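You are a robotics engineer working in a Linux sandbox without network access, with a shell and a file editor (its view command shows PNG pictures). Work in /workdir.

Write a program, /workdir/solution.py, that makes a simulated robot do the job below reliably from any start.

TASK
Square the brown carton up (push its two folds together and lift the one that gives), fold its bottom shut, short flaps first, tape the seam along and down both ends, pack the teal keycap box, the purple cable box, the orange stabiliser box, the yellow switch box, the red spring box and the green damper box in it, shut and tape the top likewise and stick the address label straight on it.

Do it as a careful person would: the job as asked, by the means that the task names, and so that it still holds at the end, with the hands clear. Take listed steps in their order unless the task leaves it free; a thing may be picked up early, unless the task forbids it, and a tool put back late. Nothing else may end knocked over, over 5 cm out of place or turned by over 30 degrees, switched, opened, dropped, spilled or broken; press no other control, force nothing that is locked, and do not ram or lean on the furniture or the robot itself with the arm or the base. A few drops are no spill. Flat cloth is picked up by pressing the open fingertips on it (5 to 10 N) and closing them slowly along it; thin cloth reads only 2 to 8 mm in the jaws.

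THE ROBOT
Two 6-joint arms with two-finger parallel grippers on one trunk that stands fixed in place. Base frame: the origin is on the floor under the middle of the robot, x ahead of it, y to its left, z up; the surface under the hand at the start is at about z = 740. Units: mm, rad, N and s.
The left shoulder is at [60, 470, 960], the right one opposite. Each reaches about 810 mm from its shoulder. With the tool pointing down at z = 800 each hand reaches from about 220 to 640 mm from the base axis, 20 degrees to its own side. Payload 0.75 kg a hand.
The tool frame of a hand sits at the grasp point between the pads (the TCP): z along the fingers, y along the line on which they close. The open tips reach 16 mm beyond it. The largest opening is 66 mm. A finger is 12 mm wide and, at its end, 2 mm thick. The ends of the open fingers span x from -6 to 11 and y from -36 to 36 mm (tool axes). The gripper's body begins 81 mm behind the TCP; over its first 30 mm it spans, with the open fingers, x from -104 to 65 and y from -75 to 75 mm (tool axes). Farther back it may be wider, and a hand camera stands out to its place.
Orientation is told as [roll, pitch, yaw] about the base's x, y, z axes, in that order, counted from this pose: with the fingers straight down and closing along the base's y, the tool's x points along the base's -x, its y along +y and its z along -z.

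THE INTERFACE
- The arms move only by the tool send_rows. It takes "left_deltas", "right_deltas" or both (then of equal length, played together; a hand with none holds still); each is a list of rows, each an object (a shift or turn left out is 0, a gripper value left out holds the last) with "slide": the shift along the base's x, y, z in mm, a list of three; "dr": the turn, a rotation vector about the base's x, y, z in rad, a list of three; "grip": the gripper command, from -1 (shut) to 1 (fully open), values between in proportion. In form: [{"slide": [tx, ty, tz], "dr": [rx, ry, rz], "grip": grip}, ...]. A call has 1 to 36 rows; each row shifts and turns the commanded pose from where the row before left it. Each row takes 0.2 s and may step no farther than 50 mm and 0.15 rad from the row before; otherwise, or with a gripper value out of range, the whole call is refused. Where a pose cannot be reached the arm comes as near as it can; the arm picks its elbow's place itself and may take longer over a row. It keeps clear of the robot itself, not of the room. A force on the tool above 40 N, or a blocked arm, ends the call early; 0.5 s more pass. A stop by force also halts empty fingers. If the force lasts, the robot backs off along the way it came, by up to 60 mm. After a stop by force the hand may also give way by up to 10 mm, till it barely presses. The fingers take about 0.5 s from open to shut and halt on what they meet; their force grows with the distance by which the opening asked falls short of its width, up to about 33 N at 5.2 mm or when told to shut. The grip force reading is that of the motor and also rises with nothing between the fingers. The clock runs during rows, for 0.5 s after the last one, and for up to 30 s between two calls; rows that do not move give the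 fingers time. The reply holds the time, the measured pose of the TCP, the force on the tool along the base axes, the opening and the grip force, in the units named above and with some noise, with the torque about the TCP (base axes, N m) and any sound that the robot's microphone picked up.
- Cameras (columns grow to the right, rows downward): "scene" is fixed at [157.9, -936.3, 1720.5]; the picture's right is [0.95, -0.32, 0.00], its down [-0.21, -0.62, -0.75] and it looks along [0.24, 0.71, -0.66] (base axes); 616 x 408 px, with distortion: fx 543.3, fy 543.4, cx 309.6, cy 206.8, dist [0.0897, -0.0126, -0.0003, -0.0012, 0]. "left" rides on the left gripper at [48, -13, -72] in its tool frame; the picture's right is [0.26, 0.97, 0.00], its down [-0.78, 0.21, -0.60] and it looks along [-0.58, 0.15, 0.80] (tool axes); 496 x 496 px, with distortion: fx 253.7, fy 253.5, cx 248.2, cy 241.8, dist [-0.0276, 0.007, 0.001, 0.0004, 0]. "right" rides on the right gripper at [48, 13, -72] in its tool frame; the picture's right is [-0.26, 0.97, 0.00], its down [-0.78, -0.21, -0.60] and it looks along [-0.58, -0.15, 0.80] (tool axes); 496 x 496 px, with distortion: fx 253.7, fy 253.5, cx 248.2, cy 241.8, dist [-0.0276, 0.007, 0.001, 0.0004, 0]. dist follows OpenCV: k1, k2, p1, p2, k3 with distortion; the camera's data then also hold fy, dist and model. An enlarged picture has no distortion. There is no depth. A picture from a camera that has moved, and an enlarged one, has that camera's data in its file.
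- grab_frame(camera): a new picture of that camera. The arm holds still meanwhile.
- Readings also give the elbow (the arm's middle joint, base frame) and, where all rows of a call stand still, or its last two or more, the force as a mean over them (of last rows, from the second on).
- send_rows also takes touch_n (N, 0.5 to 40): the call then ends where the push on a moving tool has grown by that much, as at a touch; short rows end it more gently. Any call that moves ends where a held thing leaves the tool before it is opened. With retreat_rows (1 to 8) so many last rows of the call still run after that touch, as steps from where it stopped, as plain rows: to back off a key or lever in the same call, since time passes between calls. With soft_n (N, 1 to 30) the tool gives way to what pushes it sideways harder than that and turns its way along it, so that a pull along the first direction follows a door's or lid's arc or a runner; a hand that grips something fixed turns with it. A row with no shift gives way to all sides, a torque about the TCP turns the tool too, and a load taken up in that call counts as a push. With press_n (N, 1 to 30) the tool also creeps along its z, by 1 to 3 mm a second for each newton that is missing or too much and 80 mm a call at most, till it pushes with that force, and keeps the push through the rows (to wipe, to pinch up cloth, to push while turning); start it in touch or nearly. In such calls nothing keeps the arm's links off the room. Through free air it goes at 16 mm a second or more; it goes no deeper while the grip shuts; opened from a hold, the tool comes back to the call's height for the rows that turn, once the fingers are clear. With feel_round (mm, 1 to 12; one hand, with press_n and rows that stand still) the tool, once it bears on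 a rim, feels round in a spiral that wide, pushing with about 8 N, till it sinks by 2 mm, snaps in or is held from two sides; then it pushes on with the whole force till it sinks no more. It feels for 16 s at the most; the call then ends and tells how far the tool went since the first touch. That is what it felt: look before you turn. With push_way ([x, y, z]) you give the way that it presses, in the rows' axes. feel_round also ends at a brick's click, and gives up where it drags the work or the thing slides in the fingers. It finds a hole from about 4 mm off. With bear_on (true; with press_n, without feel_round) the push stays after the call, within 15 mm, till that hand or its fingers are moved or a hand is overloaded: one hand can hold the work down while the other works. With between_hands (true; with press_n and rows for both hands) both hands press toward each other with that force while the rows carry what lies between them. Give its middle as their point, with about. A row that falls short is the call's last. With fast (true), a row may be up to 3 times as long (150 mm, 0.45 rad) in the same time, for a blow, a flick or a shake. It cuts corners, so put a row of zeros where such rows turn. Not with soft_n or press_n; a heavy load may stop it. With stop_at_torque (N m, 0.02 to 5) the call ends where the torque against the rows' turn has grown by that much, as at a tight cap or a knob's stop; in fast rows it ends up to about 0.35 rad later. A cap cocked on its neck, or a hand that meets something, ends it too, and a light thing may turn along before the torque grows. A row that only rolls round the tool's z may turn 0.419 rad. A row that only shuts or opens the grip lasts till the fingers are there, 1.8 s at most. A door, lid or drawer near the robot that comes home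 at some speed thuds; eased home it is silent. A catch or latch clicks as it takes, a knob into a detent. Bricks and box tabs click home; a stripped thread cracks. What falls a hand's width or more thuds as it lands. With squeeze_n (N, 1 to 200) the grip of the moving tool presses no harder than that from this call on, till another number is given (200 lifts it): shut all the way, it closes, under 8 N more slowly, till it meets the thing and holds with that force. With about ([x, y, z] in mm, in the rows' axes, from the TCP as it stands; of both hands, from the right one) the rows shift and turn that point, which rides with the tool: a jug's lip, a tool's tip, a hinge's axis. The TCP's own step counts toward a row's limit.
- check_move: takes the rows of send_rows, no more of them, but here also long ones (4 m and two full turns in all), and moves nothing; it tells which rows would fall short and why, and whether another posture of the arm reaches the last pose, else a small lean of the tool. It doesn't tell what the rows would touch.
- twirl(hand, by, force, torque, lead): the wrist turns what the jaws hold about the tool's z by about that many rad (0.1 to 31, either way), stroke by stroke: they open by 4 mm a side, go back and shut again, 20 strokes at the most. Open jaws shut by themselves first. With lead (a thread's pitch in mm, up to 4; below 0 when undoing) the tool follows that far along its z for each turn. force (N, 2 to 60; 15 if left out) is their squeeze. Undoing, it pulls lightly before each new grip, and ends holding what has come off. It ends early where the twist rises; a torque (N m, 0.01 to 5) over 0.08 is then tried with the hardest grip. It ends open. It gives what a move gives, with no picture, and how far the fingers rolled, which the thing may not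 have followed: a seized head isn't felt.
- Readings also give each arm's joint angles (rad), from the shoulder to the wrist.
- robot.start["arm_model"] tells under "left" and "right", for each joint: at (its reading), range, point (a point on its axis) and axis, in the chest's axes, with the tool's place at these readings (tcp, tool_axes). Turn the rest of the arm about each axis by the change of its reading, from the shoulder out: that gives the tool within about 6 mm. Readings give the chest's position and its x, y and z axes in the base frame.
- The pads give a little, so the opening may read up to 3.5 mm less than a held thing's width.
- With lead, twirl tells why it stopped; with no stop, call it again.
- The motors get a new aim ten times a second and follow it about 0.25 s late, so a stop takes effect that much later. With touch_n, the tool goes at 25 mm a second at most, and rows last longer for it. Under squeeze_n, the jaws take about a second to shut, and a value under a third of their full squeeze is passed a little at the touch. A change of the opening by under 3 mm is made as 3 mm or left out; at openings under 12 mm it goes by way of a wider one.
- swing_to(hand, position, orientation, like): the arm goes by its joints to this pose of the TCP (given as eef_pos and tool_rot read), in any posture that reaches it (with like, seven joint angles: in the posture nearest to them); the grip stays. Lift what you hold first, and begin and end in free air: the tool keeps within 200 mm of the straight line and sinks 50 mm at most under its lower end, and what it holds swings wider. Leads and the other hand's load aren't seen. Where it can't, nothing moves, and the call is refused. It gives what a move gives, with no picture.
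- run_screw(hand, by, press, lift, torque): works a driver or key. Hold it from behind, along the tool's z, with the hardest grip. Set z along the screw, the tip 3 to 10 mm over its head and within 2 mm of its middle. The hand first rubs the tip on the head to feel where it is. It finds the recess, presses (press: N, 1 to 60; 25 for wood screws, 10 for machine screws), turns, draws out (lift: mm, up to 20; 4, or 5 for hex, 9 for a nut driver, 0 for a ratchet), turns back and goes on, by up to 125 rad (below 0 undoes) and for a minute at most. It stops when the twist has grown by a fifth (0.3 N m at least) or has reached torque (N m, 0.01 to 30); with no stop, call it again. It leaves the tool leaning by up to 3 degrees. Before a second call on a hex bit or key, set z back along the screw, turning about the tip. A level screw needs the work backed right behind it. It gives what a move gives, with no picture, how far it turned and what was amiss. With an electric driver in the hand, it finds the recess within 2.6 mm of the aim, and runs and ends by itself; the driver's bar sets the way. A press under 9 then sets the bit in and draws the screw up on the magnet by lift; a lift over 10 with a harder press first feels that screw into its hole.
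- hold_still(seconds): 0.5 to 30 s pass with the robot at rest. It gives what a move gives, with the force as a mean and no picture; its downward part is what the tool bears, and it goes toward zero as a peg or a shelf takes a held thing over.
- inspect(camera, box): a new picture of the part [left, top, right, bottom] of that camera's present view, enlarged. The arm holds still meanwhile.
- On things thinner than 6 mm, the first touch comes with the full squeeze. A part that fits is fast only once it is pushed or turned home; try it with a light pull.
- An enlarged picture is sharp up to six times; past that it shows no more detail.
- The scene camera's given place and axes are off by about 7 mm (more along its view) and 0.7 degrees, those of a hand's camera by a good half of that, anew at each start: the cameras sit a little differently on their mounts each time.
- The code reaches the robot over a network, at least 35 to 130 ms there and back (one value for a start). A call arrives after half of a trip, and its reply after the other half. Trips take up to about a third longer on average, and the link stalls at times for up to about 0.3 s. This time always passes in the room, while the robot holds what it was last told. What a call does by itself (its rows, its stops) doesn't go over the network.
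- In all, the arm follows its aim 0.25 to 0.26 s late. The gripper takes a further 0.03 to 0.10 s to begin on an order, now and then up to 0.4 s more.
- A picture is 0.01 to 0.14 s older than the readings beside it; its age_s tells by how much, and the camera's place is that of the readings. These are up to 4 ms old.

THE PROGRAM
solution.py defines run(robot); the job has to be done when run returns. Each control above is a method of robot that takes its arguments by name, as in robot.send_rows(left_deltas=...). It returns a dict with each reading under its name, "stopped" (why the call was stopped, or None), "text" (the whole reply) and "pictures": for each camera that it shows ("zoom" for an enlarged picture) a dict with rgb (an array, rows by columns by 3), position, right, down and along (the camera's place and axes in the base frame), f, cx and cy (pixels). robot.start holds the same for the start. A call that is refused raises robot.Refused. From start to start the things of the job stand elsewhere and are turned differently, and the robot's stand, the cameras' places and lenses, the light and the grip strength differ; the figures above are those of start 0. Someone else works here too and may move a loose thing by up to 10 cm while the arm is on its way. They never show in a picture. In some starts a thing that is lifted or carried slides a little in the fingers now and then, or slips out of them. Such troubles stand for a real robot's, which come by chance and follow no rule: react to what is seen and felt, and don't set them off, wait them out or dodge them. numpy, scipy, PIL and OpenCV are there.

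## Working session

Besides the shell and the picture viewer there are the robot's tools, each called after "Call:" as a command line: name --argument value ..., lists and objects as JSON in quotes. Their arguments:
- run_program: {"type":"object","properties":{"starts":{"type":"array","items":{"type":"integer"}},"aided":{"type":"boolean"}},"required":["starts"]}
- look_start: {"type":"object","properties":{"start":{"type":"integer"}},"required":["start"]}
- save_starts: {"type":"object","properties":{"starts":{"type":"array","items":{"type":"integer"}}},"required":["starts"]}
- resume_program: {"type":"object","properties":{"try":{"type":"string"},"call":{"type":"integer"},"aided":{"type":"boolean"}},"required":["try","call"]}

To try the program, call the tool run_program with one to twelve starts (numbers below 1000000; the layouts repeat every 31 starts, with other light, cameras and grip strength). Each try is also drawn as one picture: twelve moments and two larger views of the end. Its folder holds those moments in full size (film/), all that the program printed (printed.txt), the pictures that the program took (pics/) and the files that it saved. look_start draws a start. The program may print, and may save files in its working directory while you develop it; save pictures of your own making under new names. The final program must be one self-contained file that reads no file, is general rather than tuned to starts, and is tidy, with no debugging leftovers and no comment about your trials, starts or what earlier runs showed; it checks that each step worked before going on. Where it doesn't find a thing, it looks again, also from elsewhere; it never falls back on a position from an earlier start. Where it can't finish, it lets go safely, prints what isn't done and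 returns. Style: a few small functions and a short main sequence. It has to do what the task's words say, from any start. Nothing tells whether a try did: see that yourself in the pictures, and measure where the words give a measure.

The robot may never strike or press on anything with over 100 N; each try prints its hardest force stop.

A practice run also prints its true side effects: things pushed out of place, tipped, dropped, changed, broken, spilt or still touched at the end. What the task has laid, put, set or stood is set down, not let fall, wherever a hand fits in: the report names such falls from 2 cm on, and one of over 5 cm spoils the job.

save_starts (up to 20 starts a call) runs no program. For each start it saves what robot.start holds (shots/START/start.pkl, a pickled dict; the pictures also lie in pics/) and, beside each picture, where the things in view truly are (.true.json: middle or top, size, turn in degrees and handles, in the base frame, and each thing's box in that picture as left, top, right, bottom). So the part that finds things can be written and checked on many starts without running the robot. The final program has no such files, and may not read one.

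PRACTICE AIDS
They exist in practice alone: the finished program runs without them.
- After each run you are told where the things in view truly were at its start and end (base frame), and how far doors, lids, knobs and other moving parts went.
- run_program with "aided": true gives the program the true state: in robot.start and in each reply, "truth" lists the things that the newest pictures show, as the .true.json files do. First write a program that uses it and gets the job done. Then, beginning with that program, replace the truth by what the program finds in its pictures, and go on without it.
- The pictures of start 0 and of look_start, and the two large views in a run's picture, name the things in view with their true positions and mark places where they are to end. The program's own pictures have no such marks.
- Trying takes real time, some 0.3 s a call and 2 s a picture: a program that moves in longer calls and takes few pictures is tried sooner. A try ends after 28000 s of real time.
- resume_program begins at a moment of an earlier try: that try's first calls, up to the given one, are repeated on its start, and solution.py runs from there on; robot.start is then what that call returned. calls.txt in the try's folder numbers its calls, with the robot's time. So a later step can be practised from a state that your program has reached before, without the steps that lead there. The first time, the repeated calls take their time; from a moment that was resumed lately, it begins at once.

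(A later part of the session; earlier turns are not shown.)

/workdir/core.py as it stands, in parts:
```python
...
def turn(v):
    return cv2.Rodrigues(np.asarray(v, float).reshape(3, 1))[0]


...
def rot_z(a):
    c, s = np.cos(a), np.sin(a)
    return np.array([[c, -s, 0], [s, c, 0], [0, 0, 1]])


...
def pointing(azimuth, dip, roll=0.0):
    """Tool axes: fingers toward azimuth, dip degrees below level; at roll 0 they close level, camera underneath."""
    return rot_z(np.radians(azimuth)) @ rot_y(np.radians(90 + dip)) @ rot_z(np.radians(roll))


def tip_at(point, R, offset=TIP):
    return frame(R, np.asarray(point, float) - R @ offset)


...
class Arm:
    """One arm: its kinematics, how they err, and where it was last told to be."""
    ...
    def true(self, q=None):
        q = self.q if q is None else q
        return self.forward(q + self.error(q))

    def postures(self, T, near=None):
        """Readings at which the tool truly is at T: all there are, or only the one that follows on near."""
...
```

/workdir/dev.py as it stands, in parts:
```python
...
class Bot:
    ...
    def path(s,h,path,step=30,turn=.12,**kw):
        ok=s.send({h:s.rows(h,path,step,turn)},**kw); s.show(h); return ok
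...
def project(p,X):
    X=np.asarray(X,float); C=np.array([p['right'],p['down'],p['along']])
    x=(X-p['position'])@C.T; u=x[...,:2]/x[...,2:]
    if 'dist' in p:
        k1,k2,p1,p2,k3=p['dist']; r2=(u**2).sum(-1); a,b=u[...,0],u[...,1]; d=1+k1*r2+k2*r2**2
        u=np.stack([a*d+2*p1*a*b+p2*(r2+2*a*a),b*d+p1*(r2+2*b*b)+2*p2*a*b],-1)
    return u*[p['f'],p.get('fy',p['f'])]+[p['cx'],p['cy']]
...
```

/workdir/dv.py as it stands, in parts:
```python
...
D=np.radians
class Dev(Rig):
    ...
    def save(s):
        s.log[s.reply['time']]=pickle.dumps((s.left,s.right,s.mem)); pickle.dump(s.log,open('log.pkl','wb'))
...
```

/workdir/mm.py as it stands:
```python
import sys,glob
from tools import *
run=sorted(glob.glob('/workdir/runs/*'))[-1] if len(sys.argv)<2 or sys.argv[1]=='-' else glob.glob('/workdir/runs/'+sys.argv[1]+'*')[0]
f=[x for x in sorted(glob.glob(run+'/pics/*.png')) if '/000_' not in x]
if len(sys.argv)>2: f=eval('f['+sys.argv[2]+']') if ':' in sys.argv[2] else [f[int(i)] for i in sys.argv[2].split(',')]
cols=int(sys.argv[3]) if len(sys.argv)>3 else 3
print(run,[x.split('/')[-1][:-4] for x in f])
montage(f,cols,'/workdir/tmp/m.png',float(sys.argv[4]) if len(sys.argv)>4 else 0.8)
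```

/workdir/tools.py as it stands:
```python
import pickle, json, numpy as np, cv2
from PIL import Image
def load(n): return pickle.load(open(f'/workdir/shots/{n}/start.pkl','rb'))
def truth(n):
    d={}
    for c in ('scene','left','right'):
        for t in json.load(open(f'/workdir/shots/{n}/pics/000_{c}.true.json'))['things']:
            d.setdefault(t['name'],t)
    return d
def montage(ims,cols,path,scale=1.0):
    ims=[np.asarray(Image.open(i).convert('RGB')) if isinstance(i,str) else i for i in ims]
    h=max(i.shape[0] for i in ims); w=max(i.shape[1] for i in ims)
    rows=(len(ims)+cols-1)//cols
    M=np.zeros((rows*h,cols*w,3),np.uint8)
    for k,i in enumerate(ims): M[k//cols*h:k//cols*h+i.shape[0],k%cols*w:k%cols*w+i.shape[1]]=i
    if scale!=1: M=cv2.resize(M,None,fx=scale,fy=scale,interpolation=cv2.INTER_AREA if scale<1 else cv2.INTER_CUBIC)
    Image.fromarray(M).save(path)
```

Call:
resume_program --try "051_start0" --call 171 --aided true

```text
start 0: the program ran to its end; ended at 395 s after 49 calls; force stops 0; side effects: post gun is still touched; picture: runs/062_start0/film.png
truly, at the start (base frame, mm): brown carton middle [476.0, 90.0, 742.0], turned -90.0 degrees; teal keycap box middle [350.0, 297.0, 758.0], turned -171.0 degrees; brown carton inside top [434.0, 90.0, 823.0], turned -90.0 degrees; purple cable box middle [675.0, 276.0, 758.0], turned -111.0 degrees; orange stabiliser box middle [565.0, 276.0, 758.0], turned -35.0 degrees; yellow switch box middle [327.0, 436.0, 758.0], turned 48.0 degrees; red spring box middle [566.0, 486.0, 758.0], turned 163.0 degrees; green damper box middle [657.0, 169.0, 758.0], turned -115.0 degrees; address label middle [561.0, -400.0, 815.0], turned -90.0 degrees; brown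 carton back bottom flap middle [387.0, -70.0, 751.0], turned to 0.0 degrees (shut 90.0, open 0.0); brown carton front bottom flap middle [387.0, 90.0, 742.0], turned to 0.0 degrees (shut 90.0, open 0.0); brown carton left bottom flap middle [391.0, 125.0, 748.0], turned to 0.0 degrees (shut 90.0, open 0.0); brown carton right bottom flap middle [391.0, -105.0, 745.0], turned to -0.0 degrees (shut 90.0, open 0.0); brown carton back wall middle [476.0, -70.0, 751.0], turned to 178.0 degrees (shut 90.0, open 0.0); brown carton left wall middle [476.0, 125.0, 748.0], turned to 2.0 degrees (shut 90.0, open 0.0); brown carton right wall middle [476.0, -105.0, 745.0], turned to 2.0 degrees (shut 90.0, open 0.0)
truly, at the end (base frame, mm): brown carton middle [416.0, -115.0, 869.0], turned -29.0 degrees; teal keycap box middle [350.0, 297.0, 758.0], turned -171.0 degrees; brown carton inside top [456.0, -44.0, 911.0], turned -29.0 degrees; purple cable box middle [675.0, 276.0, 758.0], turned -111.0 degrees; orange stabiliser box middle [565.0, 276.0, 758.0], turned -35.0 degrees; yellow switch box middle [327.0, 436.0, 758.0], turned 48.0 degrees; red spring box middle [566.0, 486.0, 758.0], turned 163.0 degrees; green damper box middle [657.0, 169.0, 758.0], turned -115.0 degrees; address label middle [561.0, -400.0, 815.0], turned -90.0 degrees; blue tape gun middle [327.0, -147.0, 1137.0], turned -30.0 degrees; brown carton left wall middle [356.0, 12.0, 869.0], turned to 88.5 degrees (shut 90.0, open 0.0); brown carton left bottom flap middle [391.0, -8.0, 913.0], turned to 90.0 degrees (shut 90.0, open 0.0); brown carton back bottom flap middle [479.0, -10.0, 917.0], turned to 90.3 degrees (shut 90.0, open 0.0); brown carton back wall middle [499.0, 26.0, 869.0],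 turned to 91.5 degrees (shut 90.0, open 0.0); brown carton left top flap middle [356.0, 12.0, 784.0], turned to 0.0 degrees (shut 90.0, open 0.0); brown carton front bottom flap middle [436.0, -80.0, 917.0], turned to 90.1 degrees (shut 90.0, open 0.0)
truly, parts that move: brown carton back bottom flap turns from 90 (shut) to 0 (open) degrees: 0 at the start, 0 to 90.3 on the way, 90.3 at the end; brown carton front bottom flap turns from 90 (shut) to 0 (open) degrees: 0 at the start, 0 to 90.2 on the way, 90.1 at the end; brown carton left bottom flap turns from 90 (shut) to 0 (open) degrees: 0 at the start, 0 to 90.4 on the way, 90 at the end; brown carton right bottom flap turns from 90 (shut) to 0 (open) degrees: -0 at the start, -0 to 100.7 on the way, 100.6 at the end; brown carton back wall turns from 90 (shut) to 0 (open) degrees: 178 at the start, 91.5 to 178 on the way, 91.5 at the end; brown carton left wall turns from 90 (shut) to 0 (open) degrees: 2 at the start, 2 to 88.5 on the way, 88.5 at the end; brown carton right wall turns from 90 (shut) to 0 (open) degrees: 2 at the start, 2 to 2 on the way, 2 at the end; brown carton left top flap turns from 90 (shut) to 0 (open) degrees: 0 at the start, 0 to 0 on the way, 0 at the end
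resumed at 303.2 303.4
    K [457. -45. 869.] top [ 0. -0. -1.] left az 151 th 88 e0.6 bb=90 fb=88 lb=90 rb=100
t 314.6 roller [145.  -0.  -6.] read [144.   1.   0.] goal [144.   1.   0.] lean 5.0 F [-10. -15. -10.]
   >> heard: rip
d 40
   >> heard: rip, rip
t 332.8 roller [89.  3. 73.] read [86.  3. 77.] goal [84. -0. 74.] lean 21.0 F [ 6. 18.  4.]
   >> heard: rip
t 334.6 roller [86.  7. 61.] read [84.  6. 65.] goal [84.  0. 63.] lean 21.0 F [ 3. 10. 16.]
   >> heard: rip, rip
t 337.8 roller [ 6. -2. 61.] read [ 4. -2. 65.] goal [-5.  0. 63.] lean 17.0 F [ 4. 11.  9.]
   >> heard: rip, rip, rip
t 356.5 roller [-102.   -0.   60.] read [-105.   -3.   59.] goal [-105.   -0.   63.] lean 46.0 F [  6. -11.  -2.]
t 360.2 roller [-137.    3.   40.] read [-134.   -2.   42.] goal [-136.    0.   42.] lean 55.0 F [-0.  0. -2.]
   >> heard: rip
d 24
t 368.7 roller [-131.    7.   32.] read [-118.    4.   43.] goal [-104.    0.   42.] lean 49.0 F [-11.  13.  -2.]
   >> heard: rip
t 371.8 roller [-131.    9.  -28.] read [-112.    3.  -11.] goal [-100.    0.  -10.] lean 47.0 F [-6.  2. -0.]
t 374.9 roller [-147.    5.   -7.] read [-125.    8.    3.] goal [-106.   -0.  -10.] lean 22.0 F [-7.  2. -4.]
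   >> heard: snap
    K [458. -45. 869.] top [-0. -0. -1.] left az 151 th 88 e0.6 bb=90 fb=90 lb=90 rb=100
```

```bash
cd /workdir; ls runs/062_start0/pics/*.png | wc -l; ls runs/062_start0/pics/*.png | tail -12; python3 mm.py - 0: 4 0.6
```

```text
13
runs/062_start0/pics/220_scene.png
runs/062_start0/pics/225_zoom.png
runs/062_start0/pics/239_zoom.png
runs/062_start0/pics/241_zoom.png
runs/062_start0/pics/244_zoom.png
runs/062_start0/pics/250_zoom.png
runs/062_start0/pics/252_zoom.png
runs/062_start0/pics/260_zoom.png
runs/062_start0/pics/262_zoom.png
runs/062_start0/pics/264_zoom.png
runs/062_start0/pics/267_scene.png
runs/062_start0/pics/272_left.png
/workdir/runs/062_start0 ['219_zoom', '220_scene', '225_zoom', '239_zoom', '241_zoom', '244_zoom', '250_zoom', '252_zoom', '260_zoom', '262_zoom', '264_zoom', '267_scene', '272_left']
```

View /workdir/tmp/m.png

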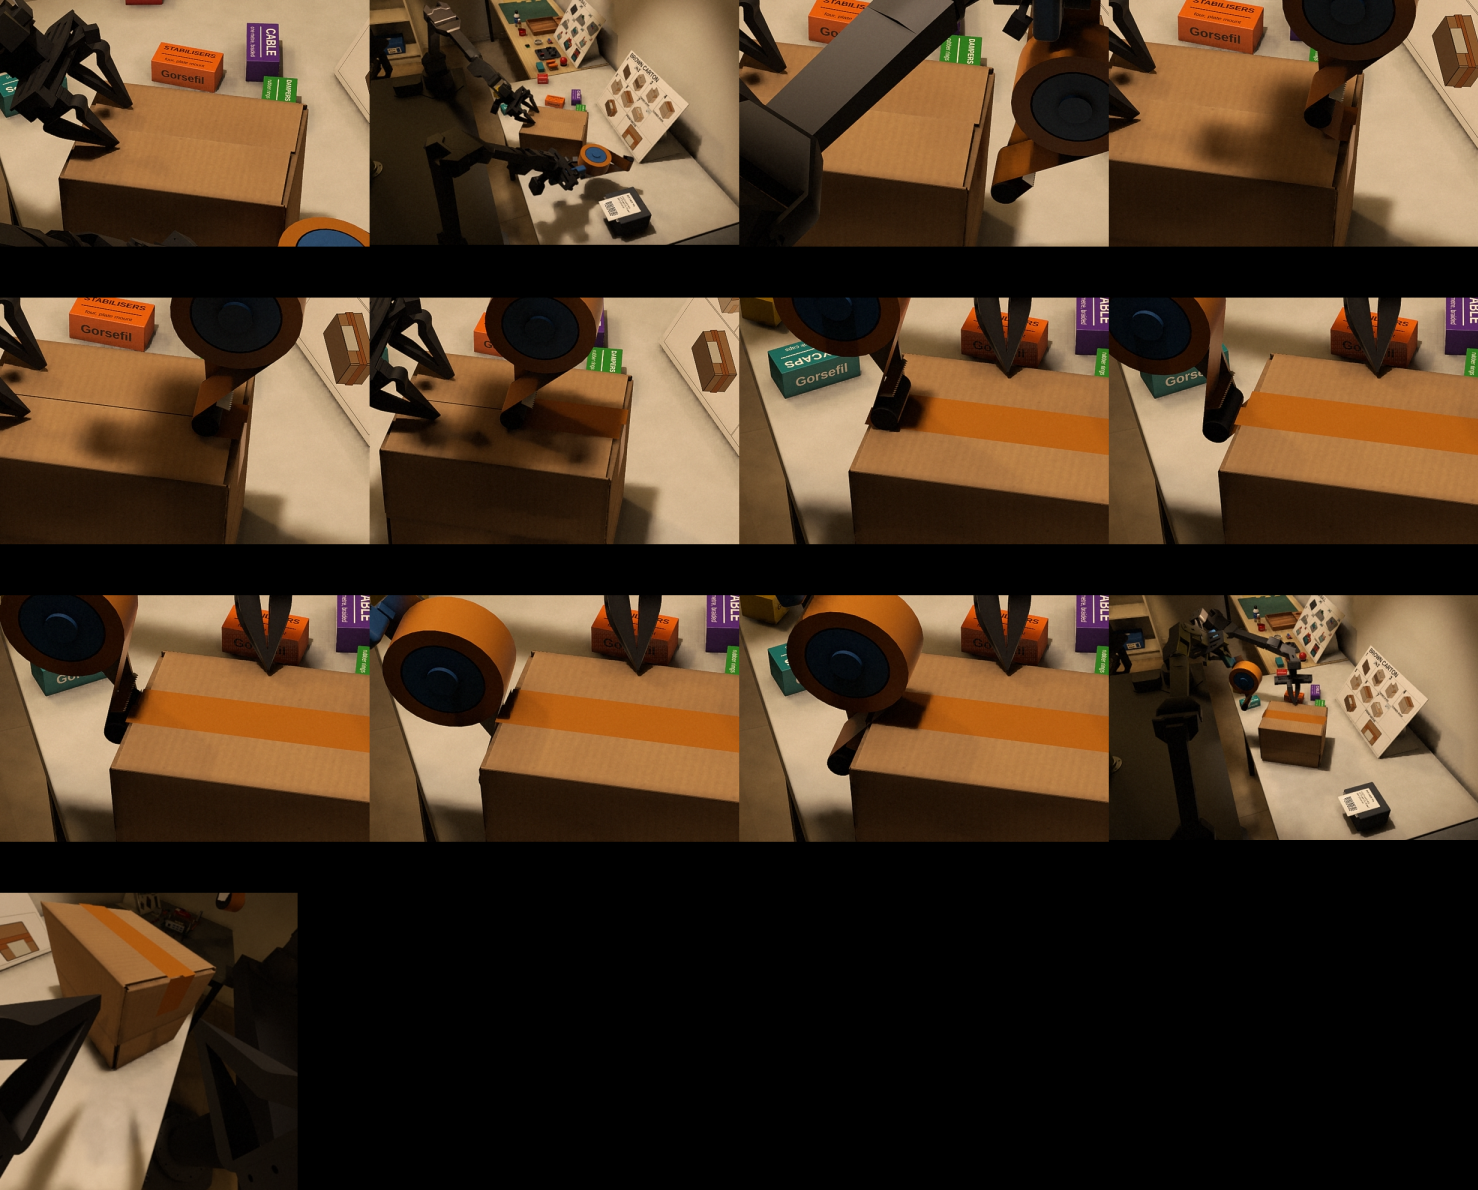

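```bash
cd /workdir; python3 -c "
from PIL import Image
a=Image.open('runs/062_start0/pics/272_left.png').crop((120,0,420,300)).resize((750,750),Image.LANCZOS)
b=Image.open('runs/062_start0/pics/244_zoom.png'); b=b.resize((750*b.width//b.height,750))
m=Image.new('RGB',(a.width+b.width,750)); m.paste(a,(0,0)); m.paste(b,(750,0)); m=m.point(lambda v:int(255*(v/255)**.7)); m.save('tmp/m.png')"; ls runs/062_start0/film; cp solution.py tmp/tape5.py
```

```text
00_303s.png
01_304s.png
02_304s.png
03_320s.png
04_338s.png
05_338s.png
06_356s.png
07_356s.png
08_380s.png
09_380s.png
10_380s.png
11_395s.png
```

View /workdir/tmp/m.png

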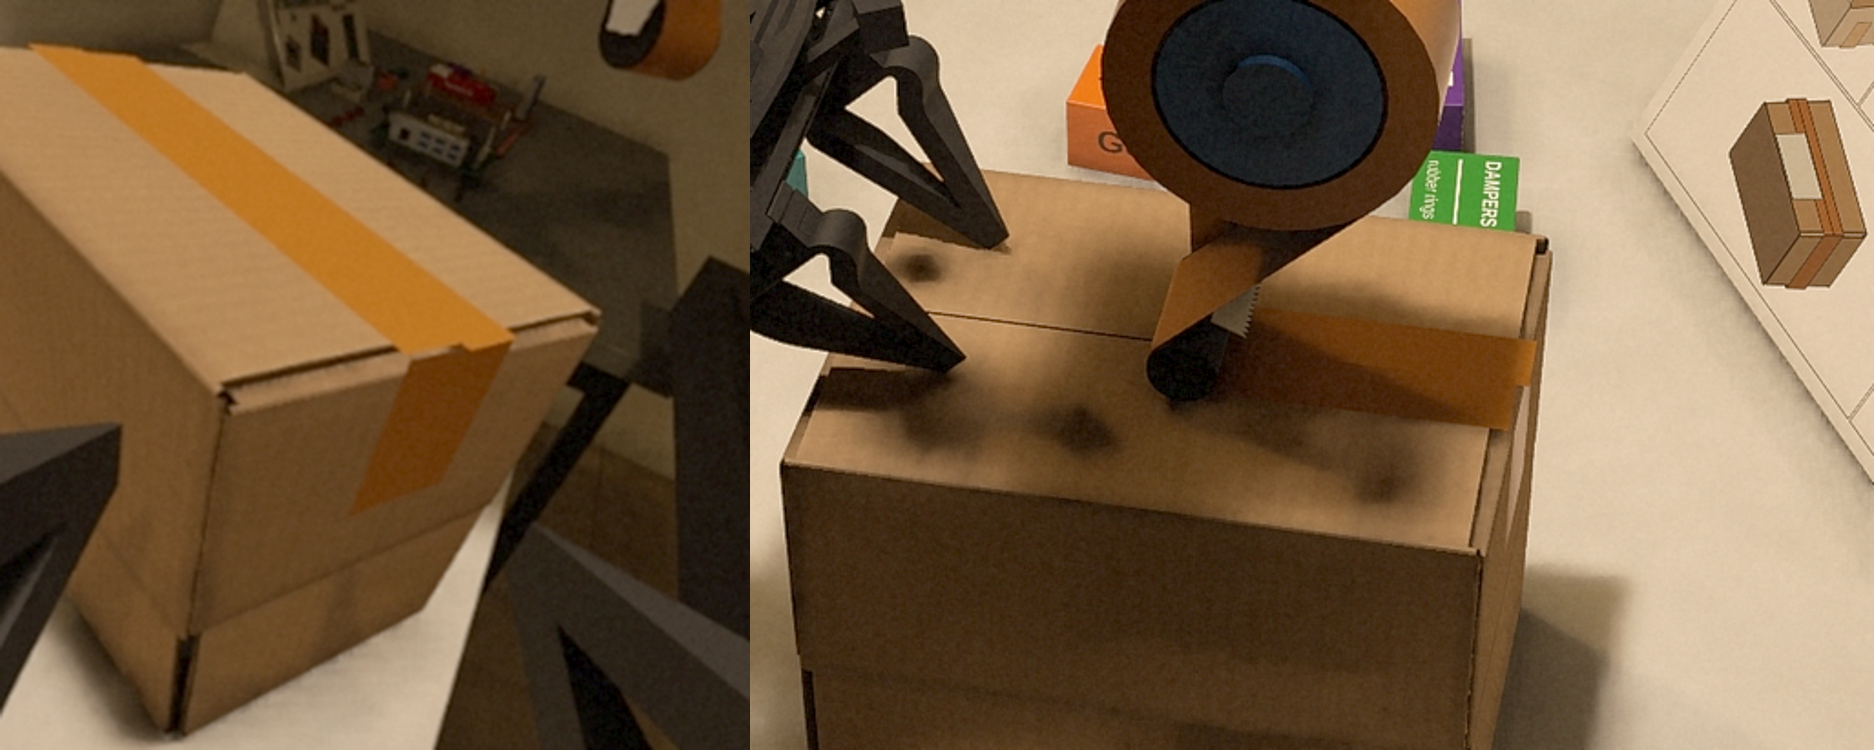

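```bash
cd /workdir; tail -3 runs/058_start0/calls.txt | cut -c1-200; cat runs/058_start0/solution.py; cat tmp/spread.py; cat tmp/close1.py; cat dry.py
```

```text
256 452.4 s grab_frame
257 454.0 s send_rows
258 454.1 s grab_frame
import sys; sys.path.insert(0,'/workdir')
from dv import *
def run(robot):
    b=Dev(robot,'056'); L,R=b.arms; b.quiet=True
    B=b.mem['B']; Q=B[:3,:3]
    both=lambda f,step=12,**o: b.play({A:A.line(f(A),step) for A in (L,R)},**o)
    def C(A,B,t,off=0,f=0,d=0,roll=180):
        s=-A.sign; T=B@frame(rot_y(t*np.pi))@tip_at([0,s*(83+off),0],pointing(-90*s,d,roll)) 
        return (T,-s*f*B[:3,1]) if f else T
    F=13
    top=frame(Q,[420,-15,955]); end=frame(Q,[420,-15,791])
    def rep():
        K,th=seecarton(b)
        for A in (L,R): print('   ',A.side[0],apply(inverse(K),apply(A.true(),[[2.5,s*28,16] for s in (1,-1)])).round().ravel(),'F',(Q.T@A.force).round())
        return fake(b) or K[2,3]>800
    for ts in ((.42,.5,.58,.67,.75),(.83,),(.92,),(1,)):
        both(lambda A:[C(A,top,t,0,F) for t in ts],20)
        if not rep(): return
    for u in (.33,.67,1):
        both(lambda A:[C(A,blend(top,end,u),1,0,F,-22*u)],20)
        if not rep(): return
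import sys; sys.path.insert(0,'/workdir')
from dv import *
def run(robot):
    b=Dev(robot,'040'); L,R=b.arms; b.quiet=True
    K,th=seecarton(b)
    a=np.arctan2(K[1,2],K[0,2])-np.pi/2; B=frame(rot_z(a),[K[0,3],K[1,3],0]); Q=B[:3,:3]; print('yaw',np.degrees(a)); b.mem['B']=B
    def flap(s,f,r,off=-3):
        f=D(f); return apply(B,[0,s*(80-r*np.sin(f)+off*np.cos(f)),K[2,3]+48+r*np.cos(f)+off*np.sin(f)])
    def T(A,f,off=-3,up=0):
        s=-A.sign; return tip_at(flap(s,f,55,off)+up*UP,Q@pointing(-90*s,np.interp(-f,[0,90],[55,75]),-90*s))
    for A in (L,R): b.travel(A,[T(A,0,-30,70),T(A,0,-30)]+[T(A,f) for f in range(0,-150,-15)],grip=-1); b.show(A)
    b.play({A:A.line([T(A,0,-30)],12) for A in (L,R)})
    for a,c in ((0,-46),(-60,-91),(-105,-121),(-135,-151)):
        b.play({A:A.line([T(A,f) for f in range(a,c,-15)],12) for A in (L,R)}); b.show(L); b.show(R); seecarton(b)
    b.around([430,-20,930],170)
    b.wait(20); seecarton(b)
    b.play({A:A.line([T(A,f) for f in (-120,-90)]+[T(A,-60,-3,70)],20) for A in (L,R)}); seecarton(b)
    b.wait(10); seecarton(b); b.around([430,-20,930],170)
import sys; sys.path.insert(0,'/workdir')
from dv import *
def run(robot):
    b=Dev(robot,'040'); L,R=b.arms; b.quiet=True
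    K,th=seecarton(b); B=upright(b,K); Q=B[:3,:3]
    both=lambda f,step=12,**o: b.play({A:A.line(f(A),step) for A in (L,R)},**o)
    def S(A,f,off=-3,up=0):
        s=-A.sign; return tip_at(onflap(B,1,s,f,55,off)+up*UP,Q@pointing(-90*s,np.interp(-f,[0,90],[55,75]),-90*s))
    for A in (L,R): b.travel(A,[S(A,0,-30,70),S(A,0,-30)]+[S(A,f) for f in range(0,-70,-15)],grip=-1)
    both(lambda A:[S(A,0,-30)]+[S(A,f) for f in (0,-20,-40,-62)]); seecarton(b)
    both(lambda A:[S(A,-30,-3,0),S(A,-10,-15,70)],20); seecarton(b)
    def T(A,f,off=6,up=0):
        s=A.sign; return tip_at(onflap(B,0,s,f,40,off,-15*s)+up*UP,Q@(pointing(50,66,0) if s>0 else pointing(-90,72,-90)))
    def G(A,f,off=6,r=58,up=0):
        s=-A.sign; return tip_at(onflap(B,1,s,f,r,off)+up*UP,Q@pointing(-90*s,np.interp(f,[-30,30,90],[20,25,30]),0))
    for top in (165,180):
        K,th=seecarton(b); B=upright(b,K); Q=B[:3,:3]
        for A in (L,R): b.travel(A,[T(A,75,6,110)]+[T(A,f) for f in range(75,170,15)],grip=-1)
        both(lambda A:[T(A,f) for f in range(75,top+1,15)]); b.show(L); b.show(R); seecarton(b); b.wait(6); seecarton(b)
        both(lambda A:[T(A,f) for f in (135,110,90)]+[T(A,75,6,110)],20); seecarton(b)
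        if b.thing('brown carton left bottom flap') and b.thing('brown carton left bottom flap')['now']>85: break
    K,th=seecarton(b); B=upright(b,K); Q=B[:3,:3]; b.obstacles['carton']=(K,vec(130,118,115))
    for A in (L,R): b.travel(A,[G(A,-25,50,58,30)]+[G(A,f) for f in range(-30,100,15)],grip=-1)
    both(lambda A:[G(A,f) for f in range(-25,16,10)]); b.show(L); b.show(R); seecarton(b)
    both(lambda A:[G(A,f) for f in (25,35)],8); b.show(L); b.show(R); seecarton(b)
    if abs(L.force[1])>22: return
    both(lambda A:[G(A,f) for f in (50,65,80)]+[(G(A,90,4,52),-6*UP)],10); b.show(L); b.show(R); seecarton(b)
    b.around([430,-20,930],120)
"""kinematic dry run of solution.py: python3 dry.py [start]"""
import sys,os,runpy,json
sys.path.insert(0,'/workdir')
from dv import *
import tools
class Fake:
    class Refused(Exception): pass
    def __init__(s,n):
        s.start=tools.load(n); s.start['truth']=list(tools.truth(n).values()); s.t=0; s.rig=None; s.gap={'left':66,'right':66}
    def reply(s):
        r=dict(s.start); r['time']=s.t; r['text']=''
        for a in s.rig.arms:
            T=a.forward(a.goal); r[a.side+'_eef_pos']=T[:3,3]; r[a.side+'_tool_rot']=Rotation.from_matrix(T[:3,:3]@np.diag([-1,1,-1])).as_euler('xyz')
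            r[a.side+'_joint angles']=np.insert(a.goal,2,0); r[a.side+'_finger_gap']=s.gap[a.side]
        r['pictures']=dict(s.start['pictures'],zoom=s.start['pictures']['scene']); return r
    def send_rows(s,**k):
        for h in s.gap:
            for row in k.get(h+'_deltas',[]):
                if 'grip' in row: s.gap[h]=33*(row['grip']+1)
        s.t=round(s.t+.5+.2*len(k.get('left_deltas') or k.get('right_deltas')),1); return s.reply()
    def grab_frame(s,**k): return s.reply()
    inspect=hold_still=grab_frame
f=Fake(int(sys.argv[1]) if len(sys.argv)>1 else 0)
init=Dev.__init__
def patched(s,robot,src=None):
    if src: robot.start['time']=float(os.environ.get('T',1e9))
    init(s,robot,src); f.rig=s; s.quiet=not os.environ.get('V'); s.state=lambda *a:None
    if src: f.t=max(s.log)
Dev.__init__=patched
oj=Arm.postures
def j2(s,T,near=None):
    q=oj(s,T,near)
    if not q: j2.last=(T[:3,3].round(0),[np.degrees(x).round(0) for x in s.solutions(T)],None if near is None else np.degrees(near).round(0))
    return q
Arm.postures=j2
import atexit
atexit.register(lambda: hasattr(j2,'last') and print('last unreachable',*j2.last))
os.chdir('/workdir/tmp'); runpy.run_path('/workdir/solution.py')['run'](f); print('dry ok',f.t)
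```

View /workdir/runs/058_start0/film.png

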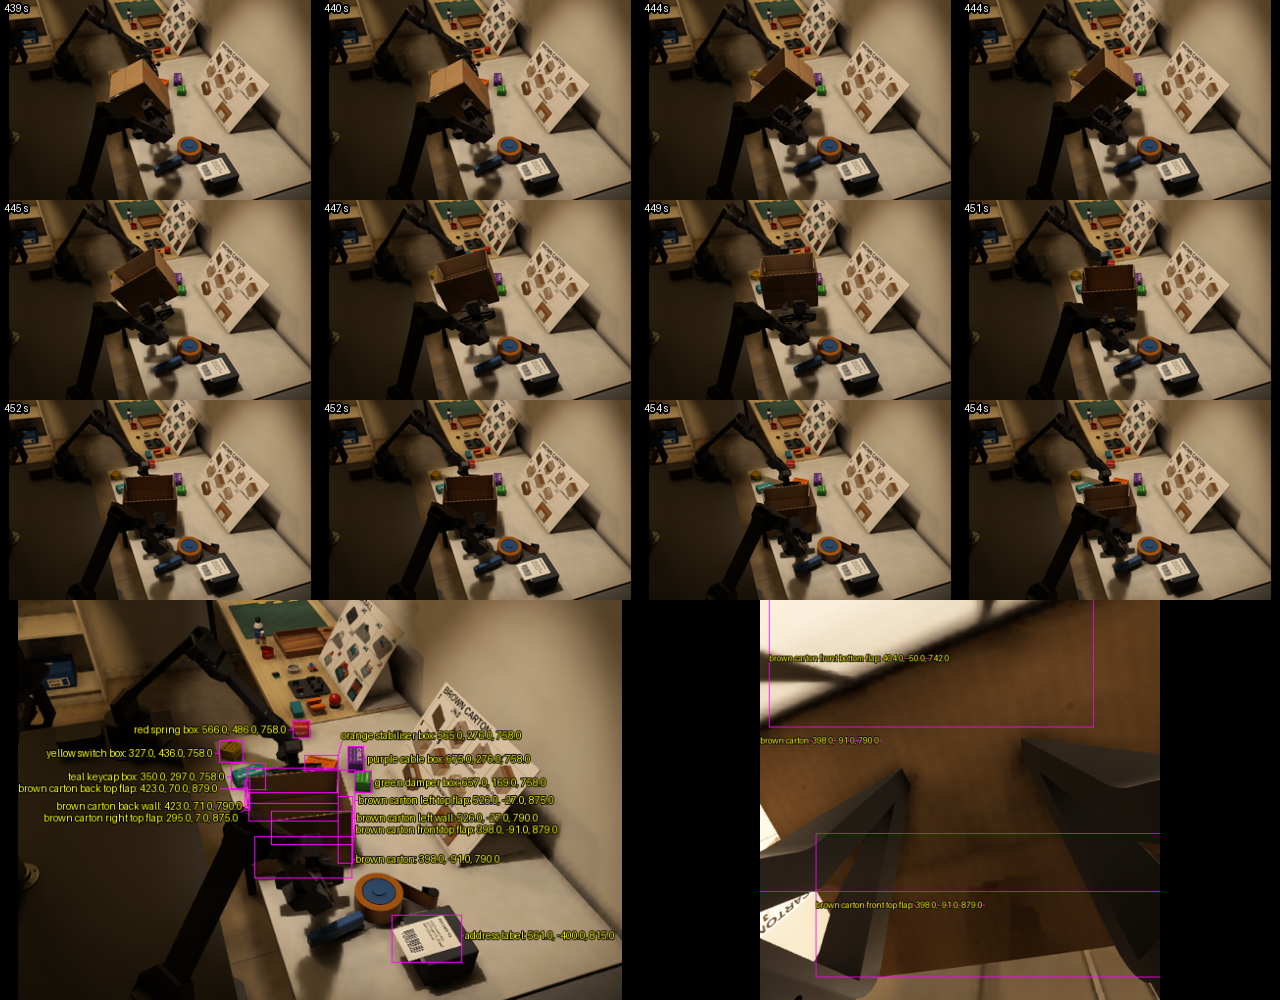

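```bash
cd /workdir; cat tools.py | head -30; cat > tmp/reach.py <<'E'
import sys; sys.path.insert(0,'/workdir')
from dv import *
import tools
names=['teal keycap box','purple cable box','orange stabiliser box','yellow switch box','red spring box','green damper box']
for n in range(31):
    st=tools.load(n); tr=tools.truth(n); L=Arm('left',st); R=Arm('right',st); o=[]
    for k,nm in enumerate(names):
        t=tr.get(nm)
        if not t: o.append('   --missing--   '); continue
        c=np.array(t['centre']); yaw=t['yaw']; best=0; who='-'
        for A in (L,R):
          for dip in range(90,20,-5):
            if any(A.postures(tip_at([c[0],c[1],z],pointing(yaw+a,dip,r))) for a in ((0,180) if k<3 else (0,90,180,270)) for r in (0,180) for z in (760,)):
                if dip>best: best=dip; who=A.side[0]
                break
        o.append('%4d %4d %4d %s%2d'%(c[0],c[1],yaw,who,best))
    c=tr['brown carton']; print('%2d'%n,'|'.join(o),'| C %d %d %d'%(c['centre'][0],c['centre'][1],c['yaw']))
print(tr[names[0]])
E
python3 tmp/reach.py
```

```text
import pickle, json, numpy as np, cv2
from PIL import Image
def load(n): return pickle.load(open(f'/workdir/shots/{n}/start.pkl','rb'))
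def truth(n):
    d={}
    for c in ('scene','left','right'):
        for t in json.load(open(f'/workdir/shots/{n}/pics/000_{c}.true.json'))['things']:
            d.setdefault(t['name'],t)
    return d
def montage(ims,cols,path,scale=1.0):
    ims=[np.asarray(Image.open(i).convert('RGB')) if isinstance(i,str) else i for i in ims]
    h=max(i.shape[0] for i in ims); w=max(i.shape[1] for i in ims)
    rows=(len(ims)+cols-1)//cols
    M=np.zeros((rows*h,cols*w,3),np.uint8)
    for k,i in enumerate(ims): M[k//cols*h:k//cols*h+i.shape[0],k%cols*w:k%cols*w+i.shape[1]]=i
    if scale!=1: M=cv2.resize(M,None,fx=scale,fy=scale,interpolation=cv2.INTER_AREA if scale<1 else cv2.INTER_CUBIC)
    Image.fromarray(M).save(path)
 0  350  297 -171 l90| 675  276 -111 - 0| 565  276  -35 l90| 327  436   48 l90| 566  486  163 l90| 657  169 -115 l70 | C 476 90 -90
 1  371  348    3 l90| 623  325  100 l90| 435  434    8 l90| 473  296   80 l90| 538  451  -35 l90| 685  430  128 l80 | C 421 91 -88
 2  328  344  179 l90| 608  115  -82 l65| 638  228   23 l80| 320  410  163 l90| 523  438  -42 l90| 616  514  168 l90 | C 376 165 -85
 3  408  425 -162 l90| 499  286 -112 l90| 507  156  -99 l90| 325  333    9 l90| 408  296   49 l90| 526  429  120 l90 | C 316 54 -65
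 4  323  316  137 l90| 444  320  -85 l90| 585  220 -176 l90| 511  508  147 l90| 429  425  167 l90| 524  395  -41 l90 | C 319 117 -81
 5  361  358    1 l90| 460  324 -112 l90| 566  410   97 l90| 692  445    4 l80| 462  434  151 l90| 331  439   68 l90 | C 351 134 -90
 6  314  396  144 l90| 383  276  -16 l90| 531  407   33 l90| 425  363   40 l90| 499  273   85 l90| 516   75 -108 l85 | C 337 52 -87
 7  363  301   54 l90| 485  293   18 l90| 662  217   53 - 0| 503  447  -92 l90| 359  441 -173 l90| 619  433    0 l90 | C 461 85 -93
 8  313  396  -30 l90| 451  360   -8 l90| 613  308  139 l90| 372  592   -4 l90| 633  441  116 l90| 489  517  -58 l90 | C 426 190 -90
 9  439  377  175 l90| 605  246  -55 l90| 719  221    3 l55| 461  303   75 l90| 691  366  -70 l75| 568  365  -76 l90 | C 491 56 -91
10  426  497  143 l90| 454  362   29 l90| 613  200  -87 l80| 637  325  108 l90| 322  490  -46 l90| 348  299  107 l90 | C 391 120 -80
11  396  337 -174 l90| 319  488 -114 l90| 622  346 -147 l90| 623  446  172 l90| 601  231  -76 l90| 513  426  -63 l90 | C 440 119 -67
12  346  283 -144 l90| 615  509 -100 l90| 439  274  -85 l90| 345  422   -5 l90| 653  287  126 l80| 501  375 -115 l90 | C 524 73 -163
13  380  252  -84 l90| 369  403  115 l90| 607  263 -126 l90| 511  309  151 l90| 533  415  -70 l90| 618  371  -49 l90 | C 401 7 -79
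14  383  344  -88 l90| 320  235  -17 l90| 576   87   33 - 0| 627  394  146 l90| 517  306  -78 l90| 537  218  156 l90 | C 374 60 -65
15  364  450  -78 l90| 413  316   62 l90| 583  -22 -175 r55| 597  218  -54 l90| 317  301   35 l90| 476  453   51 l90 | C 337 50 -80
16  443  306   32 l90| 676  466 -111 l75| 613  286  -70 l90| 385  484  132 l90| 323  397 -177 l90| 573  428  -62 l90 | C 476 90 -90
17  403  468 -179 l90| 441  329  160 l90| 610  407  -40 l90| 296  466   13 l90| 318  358  123 l90| 511  514  -71 l90 | C 440 145 -80
18  305  229 -162 l90| 423  200 -156 l90| 627 -110  -27 - 0| 634  213   19 l75| 604  334   84 l90| 538  241   18 l90 | C 426 -24 -101
19  685  372  161 l80| 504  538 -171 l90| 663  212  -41 l70| 631  512   10 l90| 358  497  -41 l90| 360  353  -13 l90 | C 476 140 -90
20  322  424  151 l90| 452  508  168 l90| 681  502 -174 l80| 452  590  -33 l90| 658  410  -45 l90| 441  397  152 l90 | C 449 211 -97
21  334  281 -134 l90| 583  243   82 l90| 474  230 -111 l90| 364  417 -176 l90| 509  340  -77 l90| 444  418   -8 l90 | C 431 34 -114
22  396  305  -86 l90| 683  295  152 l75| 554  335 -169 l90| 450  494 -175 l90| 579  240   17 l90| 632  474  -75 l90 | C 476 90 -90
23  313  174 -122 l90| 418  181  -74 l90| 619  166 -114 - 0| 301  293 -151 l90| 616  268   78 l90| 442  358  -78 l90 | C 426 -10 -90
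24  359  170  171 l90| 666  184  100 - 0| 342  285  148 l90| 416  385  -56 l90| 486  227  163 l90| 574  388  -40 l90 | C 476 -10 -90
25  454  225  108 l90| 575    9  -68 l60| 311  263 -106 l90| 614  154    4 l75| 399  331   -6 l90| 610  247  -53 l90 | C 387 -7 -68
26  316  281  -75 l90| 439  335  -88 l90| 558  277   45 l90| 316  409  178 l90| 456  442 -121 l90| 587  424    1 l90 | C 394 87 -78
27  456  323 -104 l90| 501  482 -109 l90| 617  473   70 l90| 407  524  102 l90| 666  342   72 l85| 576  333  -73 l90 | C 467 133 -82
28  319  394 -175 l90| 436  352  -91 l90| 649  189  138 l75| 561  507 -149 l90| 418  459  -48 l90| 596  412 -159 l90 | C 422 147 -102
29  453  374  -58 l90| 614  188  121 l80| 614  335  142 l90| 364  509  -84 l90| 484  520  -13 l90| 619  456   47 l90 | C 417 164 -88
30  375  269   -9 l90| 651  231  115 l75| 547  261   -1 l90| 697  404   -2 l75| 541  370  -39 l90| 444  361  109 l90 | C 456 85 -86
{'name': 'teal keycap box', 'centre': [375.0, 269.0, 758.0], 'size': [90.0, 45.0, 36.0], 'yaw': -9.0, 'tilt': 0, 'foot_top_z': [740.0, 776.0], 'box': [202, 172, 236, 200]}
```

```bash
cd /workdir; cat dev.py | head -40; cat shots/0/pics/000_left.json; cat shots/0/pics/000_scene.true.json | head -c 3500; python3 -c "
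import tools
s=tools.load(0); print({k:v for k,v in s['pictures']['left'].items() if k!='rgb'})"
```

```text
import numpy as np, cv2, pickle, time
from scipy.spatial.transform import Rotation as Rot
np.set_printoptions(precision=2,suppress=True,linewidth=200)
R0=np.diag([-1.,1,-1])
def rpy(r,p,y): return Rot.from_euler('xyz',[r,p,y]).as_matrix()@R0
def rv(v): return Rot.from_rotvec(v).as_matrix()
def logR(R): return Rot.from_matrix(R).as_rotvec()
def unit(v): v=np.asarray(v,float); return v/np.linalg.norm(v)
def axes(z,y):
    z=unit(z); y=np.asarray(y,float); y=unit(y-z*(y@z)); return np.column_stack([np.cross(y,z),y,z])
D=np.radians
class Bot:
    def __init__(s,robot,src=None):
        s.r=robot; s.last=robot.start; s.cmd={}; s.n=0
        s.log={}
        if src:
            import glob
            log=pickle.load(open(glob.glob('/workdir/runs/'+src+'*')[0]+'/log.pkl','rb')); t=max(k for k in log if k<=robot.start.get('time',1e9)+.01)
            s.cmd,s.last=log[t]; s.cmd=dict(s.cmd); s.log={k:v for k,v in log.items() if k<=t}; print('resumed at',t)
        else:
            for h in ('left','right'): s.cmd[h]=s.pose(h)
    def save(s):
        s.log[s.last['time']]=(dict(s.cmd),{k:v for k,v in s.last.items() if k not in('pictures','truth')}); pickle.dump(s.log,open('log.pkl','wb'))
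    def pose(s,h): return np.array(s.last[h+'_eef_pos']), rpy(*s.last[h+'_tool_rot'])
    def force(s,h): return np.array(s.last[h+'_contact_force'])
    def rows(s,h,path,step,turn,n=None):
        p,R=s.cmd[h]; out=[]
        for w in path:
            q,Q=np.array(w[0],float),w[1]
            if Q is None: Q=R
            d=q-p; a=logR(Q@R.T)
            k=n or max(1,int(np.ceil(max(np.linalg.norm(d)/step,np.linalg.norm(a)/turn))))
            for i in range(k):
                row={'slide':list(d/k),'dr':list(a/k)}
                if len(w)>2 and w[2] is not None: row['grip']=w[2]
                out.append(row)
            p,R=q,Q
        return out
    def send(s,rows,**kw):
        n=max(len(v) for v in rows.values())
{"position": [288.3, 333.4, 1068.0], "right": [-0.2555, 0.9668, 0.004], "down": [0.7808, 0.204, 0.5906], "along": [0.5701, 0.154, -0.807], "f": 253.7, "cx": 248.2, "cy": 241.8, "fy": 253.5, "dist": [-0.0276, 0.007, 0.001, 0.0004, 0], "model": "radial", "age_s": 0.048}{"time_s": 0.0, "things": [{"name": "brown carton", "centre": [476.0, 90.0, 742.0], "size": [230.0, 96.0, 4.0], "yaw": -90.0, "tilt": 0, "foot_top_z": [740.0, 743.0]}, {"name": "teal keycap box", "centre": [350.0, 297.0, 758.0], "size": [90.0, 45.0, 36.0], "yaw": -171.0, "tilt": 0, "foot_top_z": [740.0, 776.0], "box": [218, 166, 253, 192]}, {"name": "brown carton inside", "top": [434.0, 90.0, 823.0], "size": [218.0, 148.0], "yaw": -90.0}, {"name": "purple cable box", "centre": [675.0, 276.0, 758.0], "size": [90.0, 45.0, 36.0], "yaw": -111.0, "tilt": 0, "foot_top_z": [740.0, 776.0], "box": [336, 149, 352, 176]}, {"name": "orange stabiliser box", "centre": [565.0, 276.0, 758.0], "size": [90.0, 45.0, 36.0], "yaw": -35.0, "tilt": 0, "foot_top_z": [740.0, 776.0], "box": [292, 158, 326, 181]},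 {"name": "yellow switch box", "centre": [327.0, 436.0, 758.0], "size": [55.0, 45.0, 36.0], "yaw": 48.0, "tilt": 0, "foot_top_z": [740.0, 776.0]}, {"name": "red spring box", "centre": [566.0, 486.0, 758.0], "size": [55.0, 45.0, 36.0], "yaw": 163.0, "tilt": 0, "foot_top_z": [740.0, 776.0], "box": [280, 123, 297, 140]}, {"name": "green damper box", "centre": [657.0, 169.0, 758.0], "size": [55.0, 45.0, 36.0], "yaw": -115.0, "tilt": 0, "foot_top_z": [740.0, 776.0], "box": [343, 174, 360, 196]}, {"name": "address label", "centre": [561.0, -400.0, 815.0], "size": [76.0, 114.0, 0.0], "yaw": -90.0, "tilt": 0, "foot_top_z": [814.0, 816.0], "box": [381, 321, 452, 369]}, {"name": "brown carton back bottom flap", "centre": [387.0, -70.0, 751.0], "handles": [[355.0, -107.0, 751.0]], "moves": "turns", "axis": [0.0, -1.0, 0.0], "pivot": [428.0, -70.0, 751.0], "now": 0.0, "shut_open": [90.0, 0.0], "box": [256, 233, 315, 308]}, {"name": "brown carton front bottom flap", "centre": [387.0, 90.0, 742.0], "handles": [[355.0, 127.0, 742.0]], "moves": "turns", "axis": [0.0, 1.0, 0.0], "pivot": [428.0, 90.0, 742.0], "now": 0.0, "shut_open": [90.0, 0.0], "box": [242, 204, 285, 262]}, {"name": "brown carton left bottom flap", "centre": [391.0, 125.0, 748.0], "handles": [[359.0, 99.0, 749.0]], "moves": "turns", "axis": [0.0, -1.0, 0.03], "pivot": [432.0, 125.0, 748.0], "now": 0.0, "shut_open": [90.0, 0.0], "box": [244, 197, 288, 239]}, {"name": "brown carton right bottom flap", "centre": [391.0, -105.0, 745.0], "handles": [[359.0, -79.0, 744.0]], "moves": "turns", "axis": [0.0, 1.0, -0.03], "pivot": [432.0, -105.0, 745.0], "now": -0.0, "shut_open": [90.0, 0.0], "box": [283, 299, 315, 309]}, {"name": "brown carton back wall", "centre": [476.0, -70.0, 751.0], "moves": "turns", "axis": [-1.0, 0.0, 0.0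], "pivot": [476.0, -185.0, 749.0], "now": 178.0, "shut_open": [90.0, 0.0], "box": [286, 224, 353, 300]}, {"name": "brown carton left wall", "centre": [476.0, 125.0, 748.0], "moves": "turns", "axis": [-1.0, 0.0, 0.0], "pivot": [476.0, 45.0, 749.0], "now": 2.0, "shut_open": [90.0, 0.0], "box": [271, 190, 320, 233]}, {"name": "brown carton right wall", "centre": [476.0, -105.0, 745.0], "moves": "turns", "axis": [-1.0, 0.0, 0.0], "pivot": [476.0, -25.0, 743.0], "now": 2.0, "shut_open": [90.0, 0.0], "box": [317, 292, 347, 301]}]}{'position': array([ 288.3,  333.4, 1068. ]), 'right': array([-0.2555,  0.9668,  0.004 ]), 'down': array([0.7808, 0.204 , 0.5906]), 'along': array([ 0.5701,  0.154 , -0.807 ]), 'f': 253.7, 'cx': 248.2, 'cy': 241.8, 'fy': 253.5, 'dist': array([-0.0276,  0.007 ,  0.001 ,  0.0004,  0.    ]), 'model': 'radial', 'age_s': 0.048}
```

```bash
cd /workdir; grep -n "def project" -A22 dev.py; cat > tmp/bb.py <<'E'
import sys,json; sys.path.insert(0,'/workdir')
from dv import *
import tools
def corners(t):
    c=np.array([[x,y,z] for x in(-.5,.5) for y in(-.5,.5) for z in(-.5,.5)])*t['size']
    return c@rot_z(D(t['yaw'])).T+t['centre']
def moved(p,v):
    Q=turn(v[:3]); q=dict(p); q['position']=p['position']+v[3:]
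    for k in('right','down','along'): q[k]=Q@p[k]
    return q
def bbox(p,t):
    u=project(p,corners(t)); return np.r_[u.min(0),u.max(0)]
if __name__=='__main__':
  for n in (0,1,2,3,4,5):
    st=tools.load(n)
    for c in ('left','scene'):
        p=st['pictures'][c]; T=[t for t in json.load(open(f'shots/{n}/pics/000_{c}.true.json'))['things'] if t['name'].endswith(' box') and 'box' in t]
        if len(T)<3: continue
        f=least_squares(lambda v:np.concatenate([bbox(moved(p,v),t)-t['box'] for t in T]),np.zeros(6),loss='soft_l1',x_scale=[.01]*3+[5]*3)
        print(n,c,np.degrees(f.x[:3]).round(1),f.x[3:].round(0),f.fun.round(0).reshape(-1,4).astype(int).tolist())
E
python3 tmp/bb.py
```

```text
89:def project(p,X):
90-    X=np.asarray(X,float); C=np.array([p['right'],p['down'],p['along']])
91-    x=(X-p['position'])@C.T; u=x[...,:2]/x[...,2:]
92-    if 'dist' in p:
93-        k1,k2,p1,p2,k3=p['dist']; r2=(u**2).sum(-1); a,b=u[...,0],u[...,1]; d=1+k1*r2+k2*r2**2
94-        u=np.stack([a*d+2*p1*a*b+p2*(r2+2*a*a),b*d+p1*(r2+2*b*b)+2*p2*a*b],-1)
95-    return u*[p['f'],p.get('fy',p['f'])]+[p['cx'],p['cy']]
96-def rays(p,uv):
97-    uv=np.asarray(uv,float).reshape(-1,1,2); K=np.array([[p['f'],0,p['cx']],[0,p.get('fy',p['f']),p['cy']],[0,0,1]])
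98-    u=cv2.undistortPoints(uv,K,np.array(p.get('dist',np.zeros(5)))).reshape(-1,2)
99-    return np.c_[u,np.ones(len(u))]@np.array([p['right'],p['down'],p['along']])
100-def onplane(p,uv,z):
101-    d=rays(p,uv); return p['position']+d*((z-p['position'][2])/d[:,2:])
102-def tool(az,el,roll=0):
103-    """fingers point toward azimuth az (deg), el deg below level; roll 0: closing line level, hand camera underneath"""
104-    a,e=D(az),D(el); z=np.array([np.cos(a)*np.cos(e),np.sin(a)*np.cos(e),-np.sin(e)]); y=np.array([-np.sin(a),np.cos(a),0])
105-    return axes(z,y)@rv([0,0,D(roll)])
106-def around(b,X,r,tag=None,c='scene'):
107-    p=b.r.start['pictures']['scene'] if 'scene' in b.r.start.get('pictures',{}) else None
108-    if p is None:
109-        if not hasattr(b,'sc'): b.sc=b.pic('scene')
110-        p=b.sc
111-    u=project(p,X); k=r*p['f']/((np.array(X)-p['position'])@p['along'])
0 left [-1.7  0.5 -0.3] [-3.  0.  4.] [[0, 0, 0, 0], [0, -1, 1, 1], [0, 0, 1, 0], [-1, 0, 0, 0], [0, -1, 1, 0], [-27, -11, 1, 0]]
0 scene [ 0.  -0.7  0.1] [-14.  -3.  10.] [[0, -1, 1, 1], [0, 0, 0, 1], [0, -1, 0, 0], [0, 0, 0, 0], [0, -1, 0, 0]]
1 left [-0.3 -1.2  2.9] [ 9. -6. -9.] [[0, 0, 0, 1], [0, 0, 1, 0], [-1, 0, 0, 0], [0, 0, 0, 0], [0, -1, 1, 0], [-1, -1, 0, 1]]
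1 scene [-0.6  0.3  0.1] [ 5. -1. -2.] [[0, 0, 0, 0], [0, 0, 0, 0], [0, 0, 0, 0], [0, 0, 0, 0], [0, 0, 0, 0], [0, -1, 0, 0]]
2 left [-2.1  1.2 -1.6] [-3.  2. 10.] [[0, 0, 0, 0], [0, -1, 0, 0], [0, 0, 0, 1], [-1, -1, 0, 0]]
2 scene [0.1 0.5 0.2] [ 3. -4.  5.] [[0, 0, 0, 1], [-1, -1, 0, 1], [0, 0, 0, 0], [0, 0, 0, 0], [0, 0, 0, 0], [-1, 0, 1, 0]]
3 left [-0.6 -0.3 -0.8] [8. 3. 2.] [[-1, -1, 0, 0], [0, 0, 1, 0], [-46, -18, 1, 1], [-1, 1, 0, 1], [0, -1, 1, 0], [0, -1, 0, 1]]
3 scene [ 0.1  0.6 -0.1] [ 11. -20.  12.] [[-14, -7, 1, 3], [1, 0, 0, -1], [0, 0, -1, 0], [0, -1, 7, 0], [0, 0, 0, 0], [-7, 1, 1, 0]]
4 left [-2.9 -1.2  2.7] [-6. -4.  3.] [[0, 1, 0, 1], [1, 0, 0, 0], [-2, -2, 1, 0], [-1, -1, 11, 0], [-1, -1, 1, 0], [0, 0, -1, 1]]
4 scene [-2.5  0.1 -1.9] [  2.  79. -18.] [[-3, -1, 0, 10], [1, -7, 0, 2], [0, 0, 0, 0], [1, -1, 0, 0], [0, 1, -1, 0]]
5 left [-0.6  1.4 -1.9] [-2. 15.  2.] [[0, 0, 0, 0], [0, 0, 0, 1], [0, -1, 0, 0], [0, 0, 0, 0], [0, -1, 0, 0], [0, 0, 0, 0]]
5 scene [ 1.6  0.4 -1.1] [-14. -29. -35.] [[-5, -1, 0, 0], [0, -1, 0, 0], [-1, -1, 0, 0], [0, 0, 0, 0], [0, 0, 0, 1], [0, -5, 15, 4]]
```

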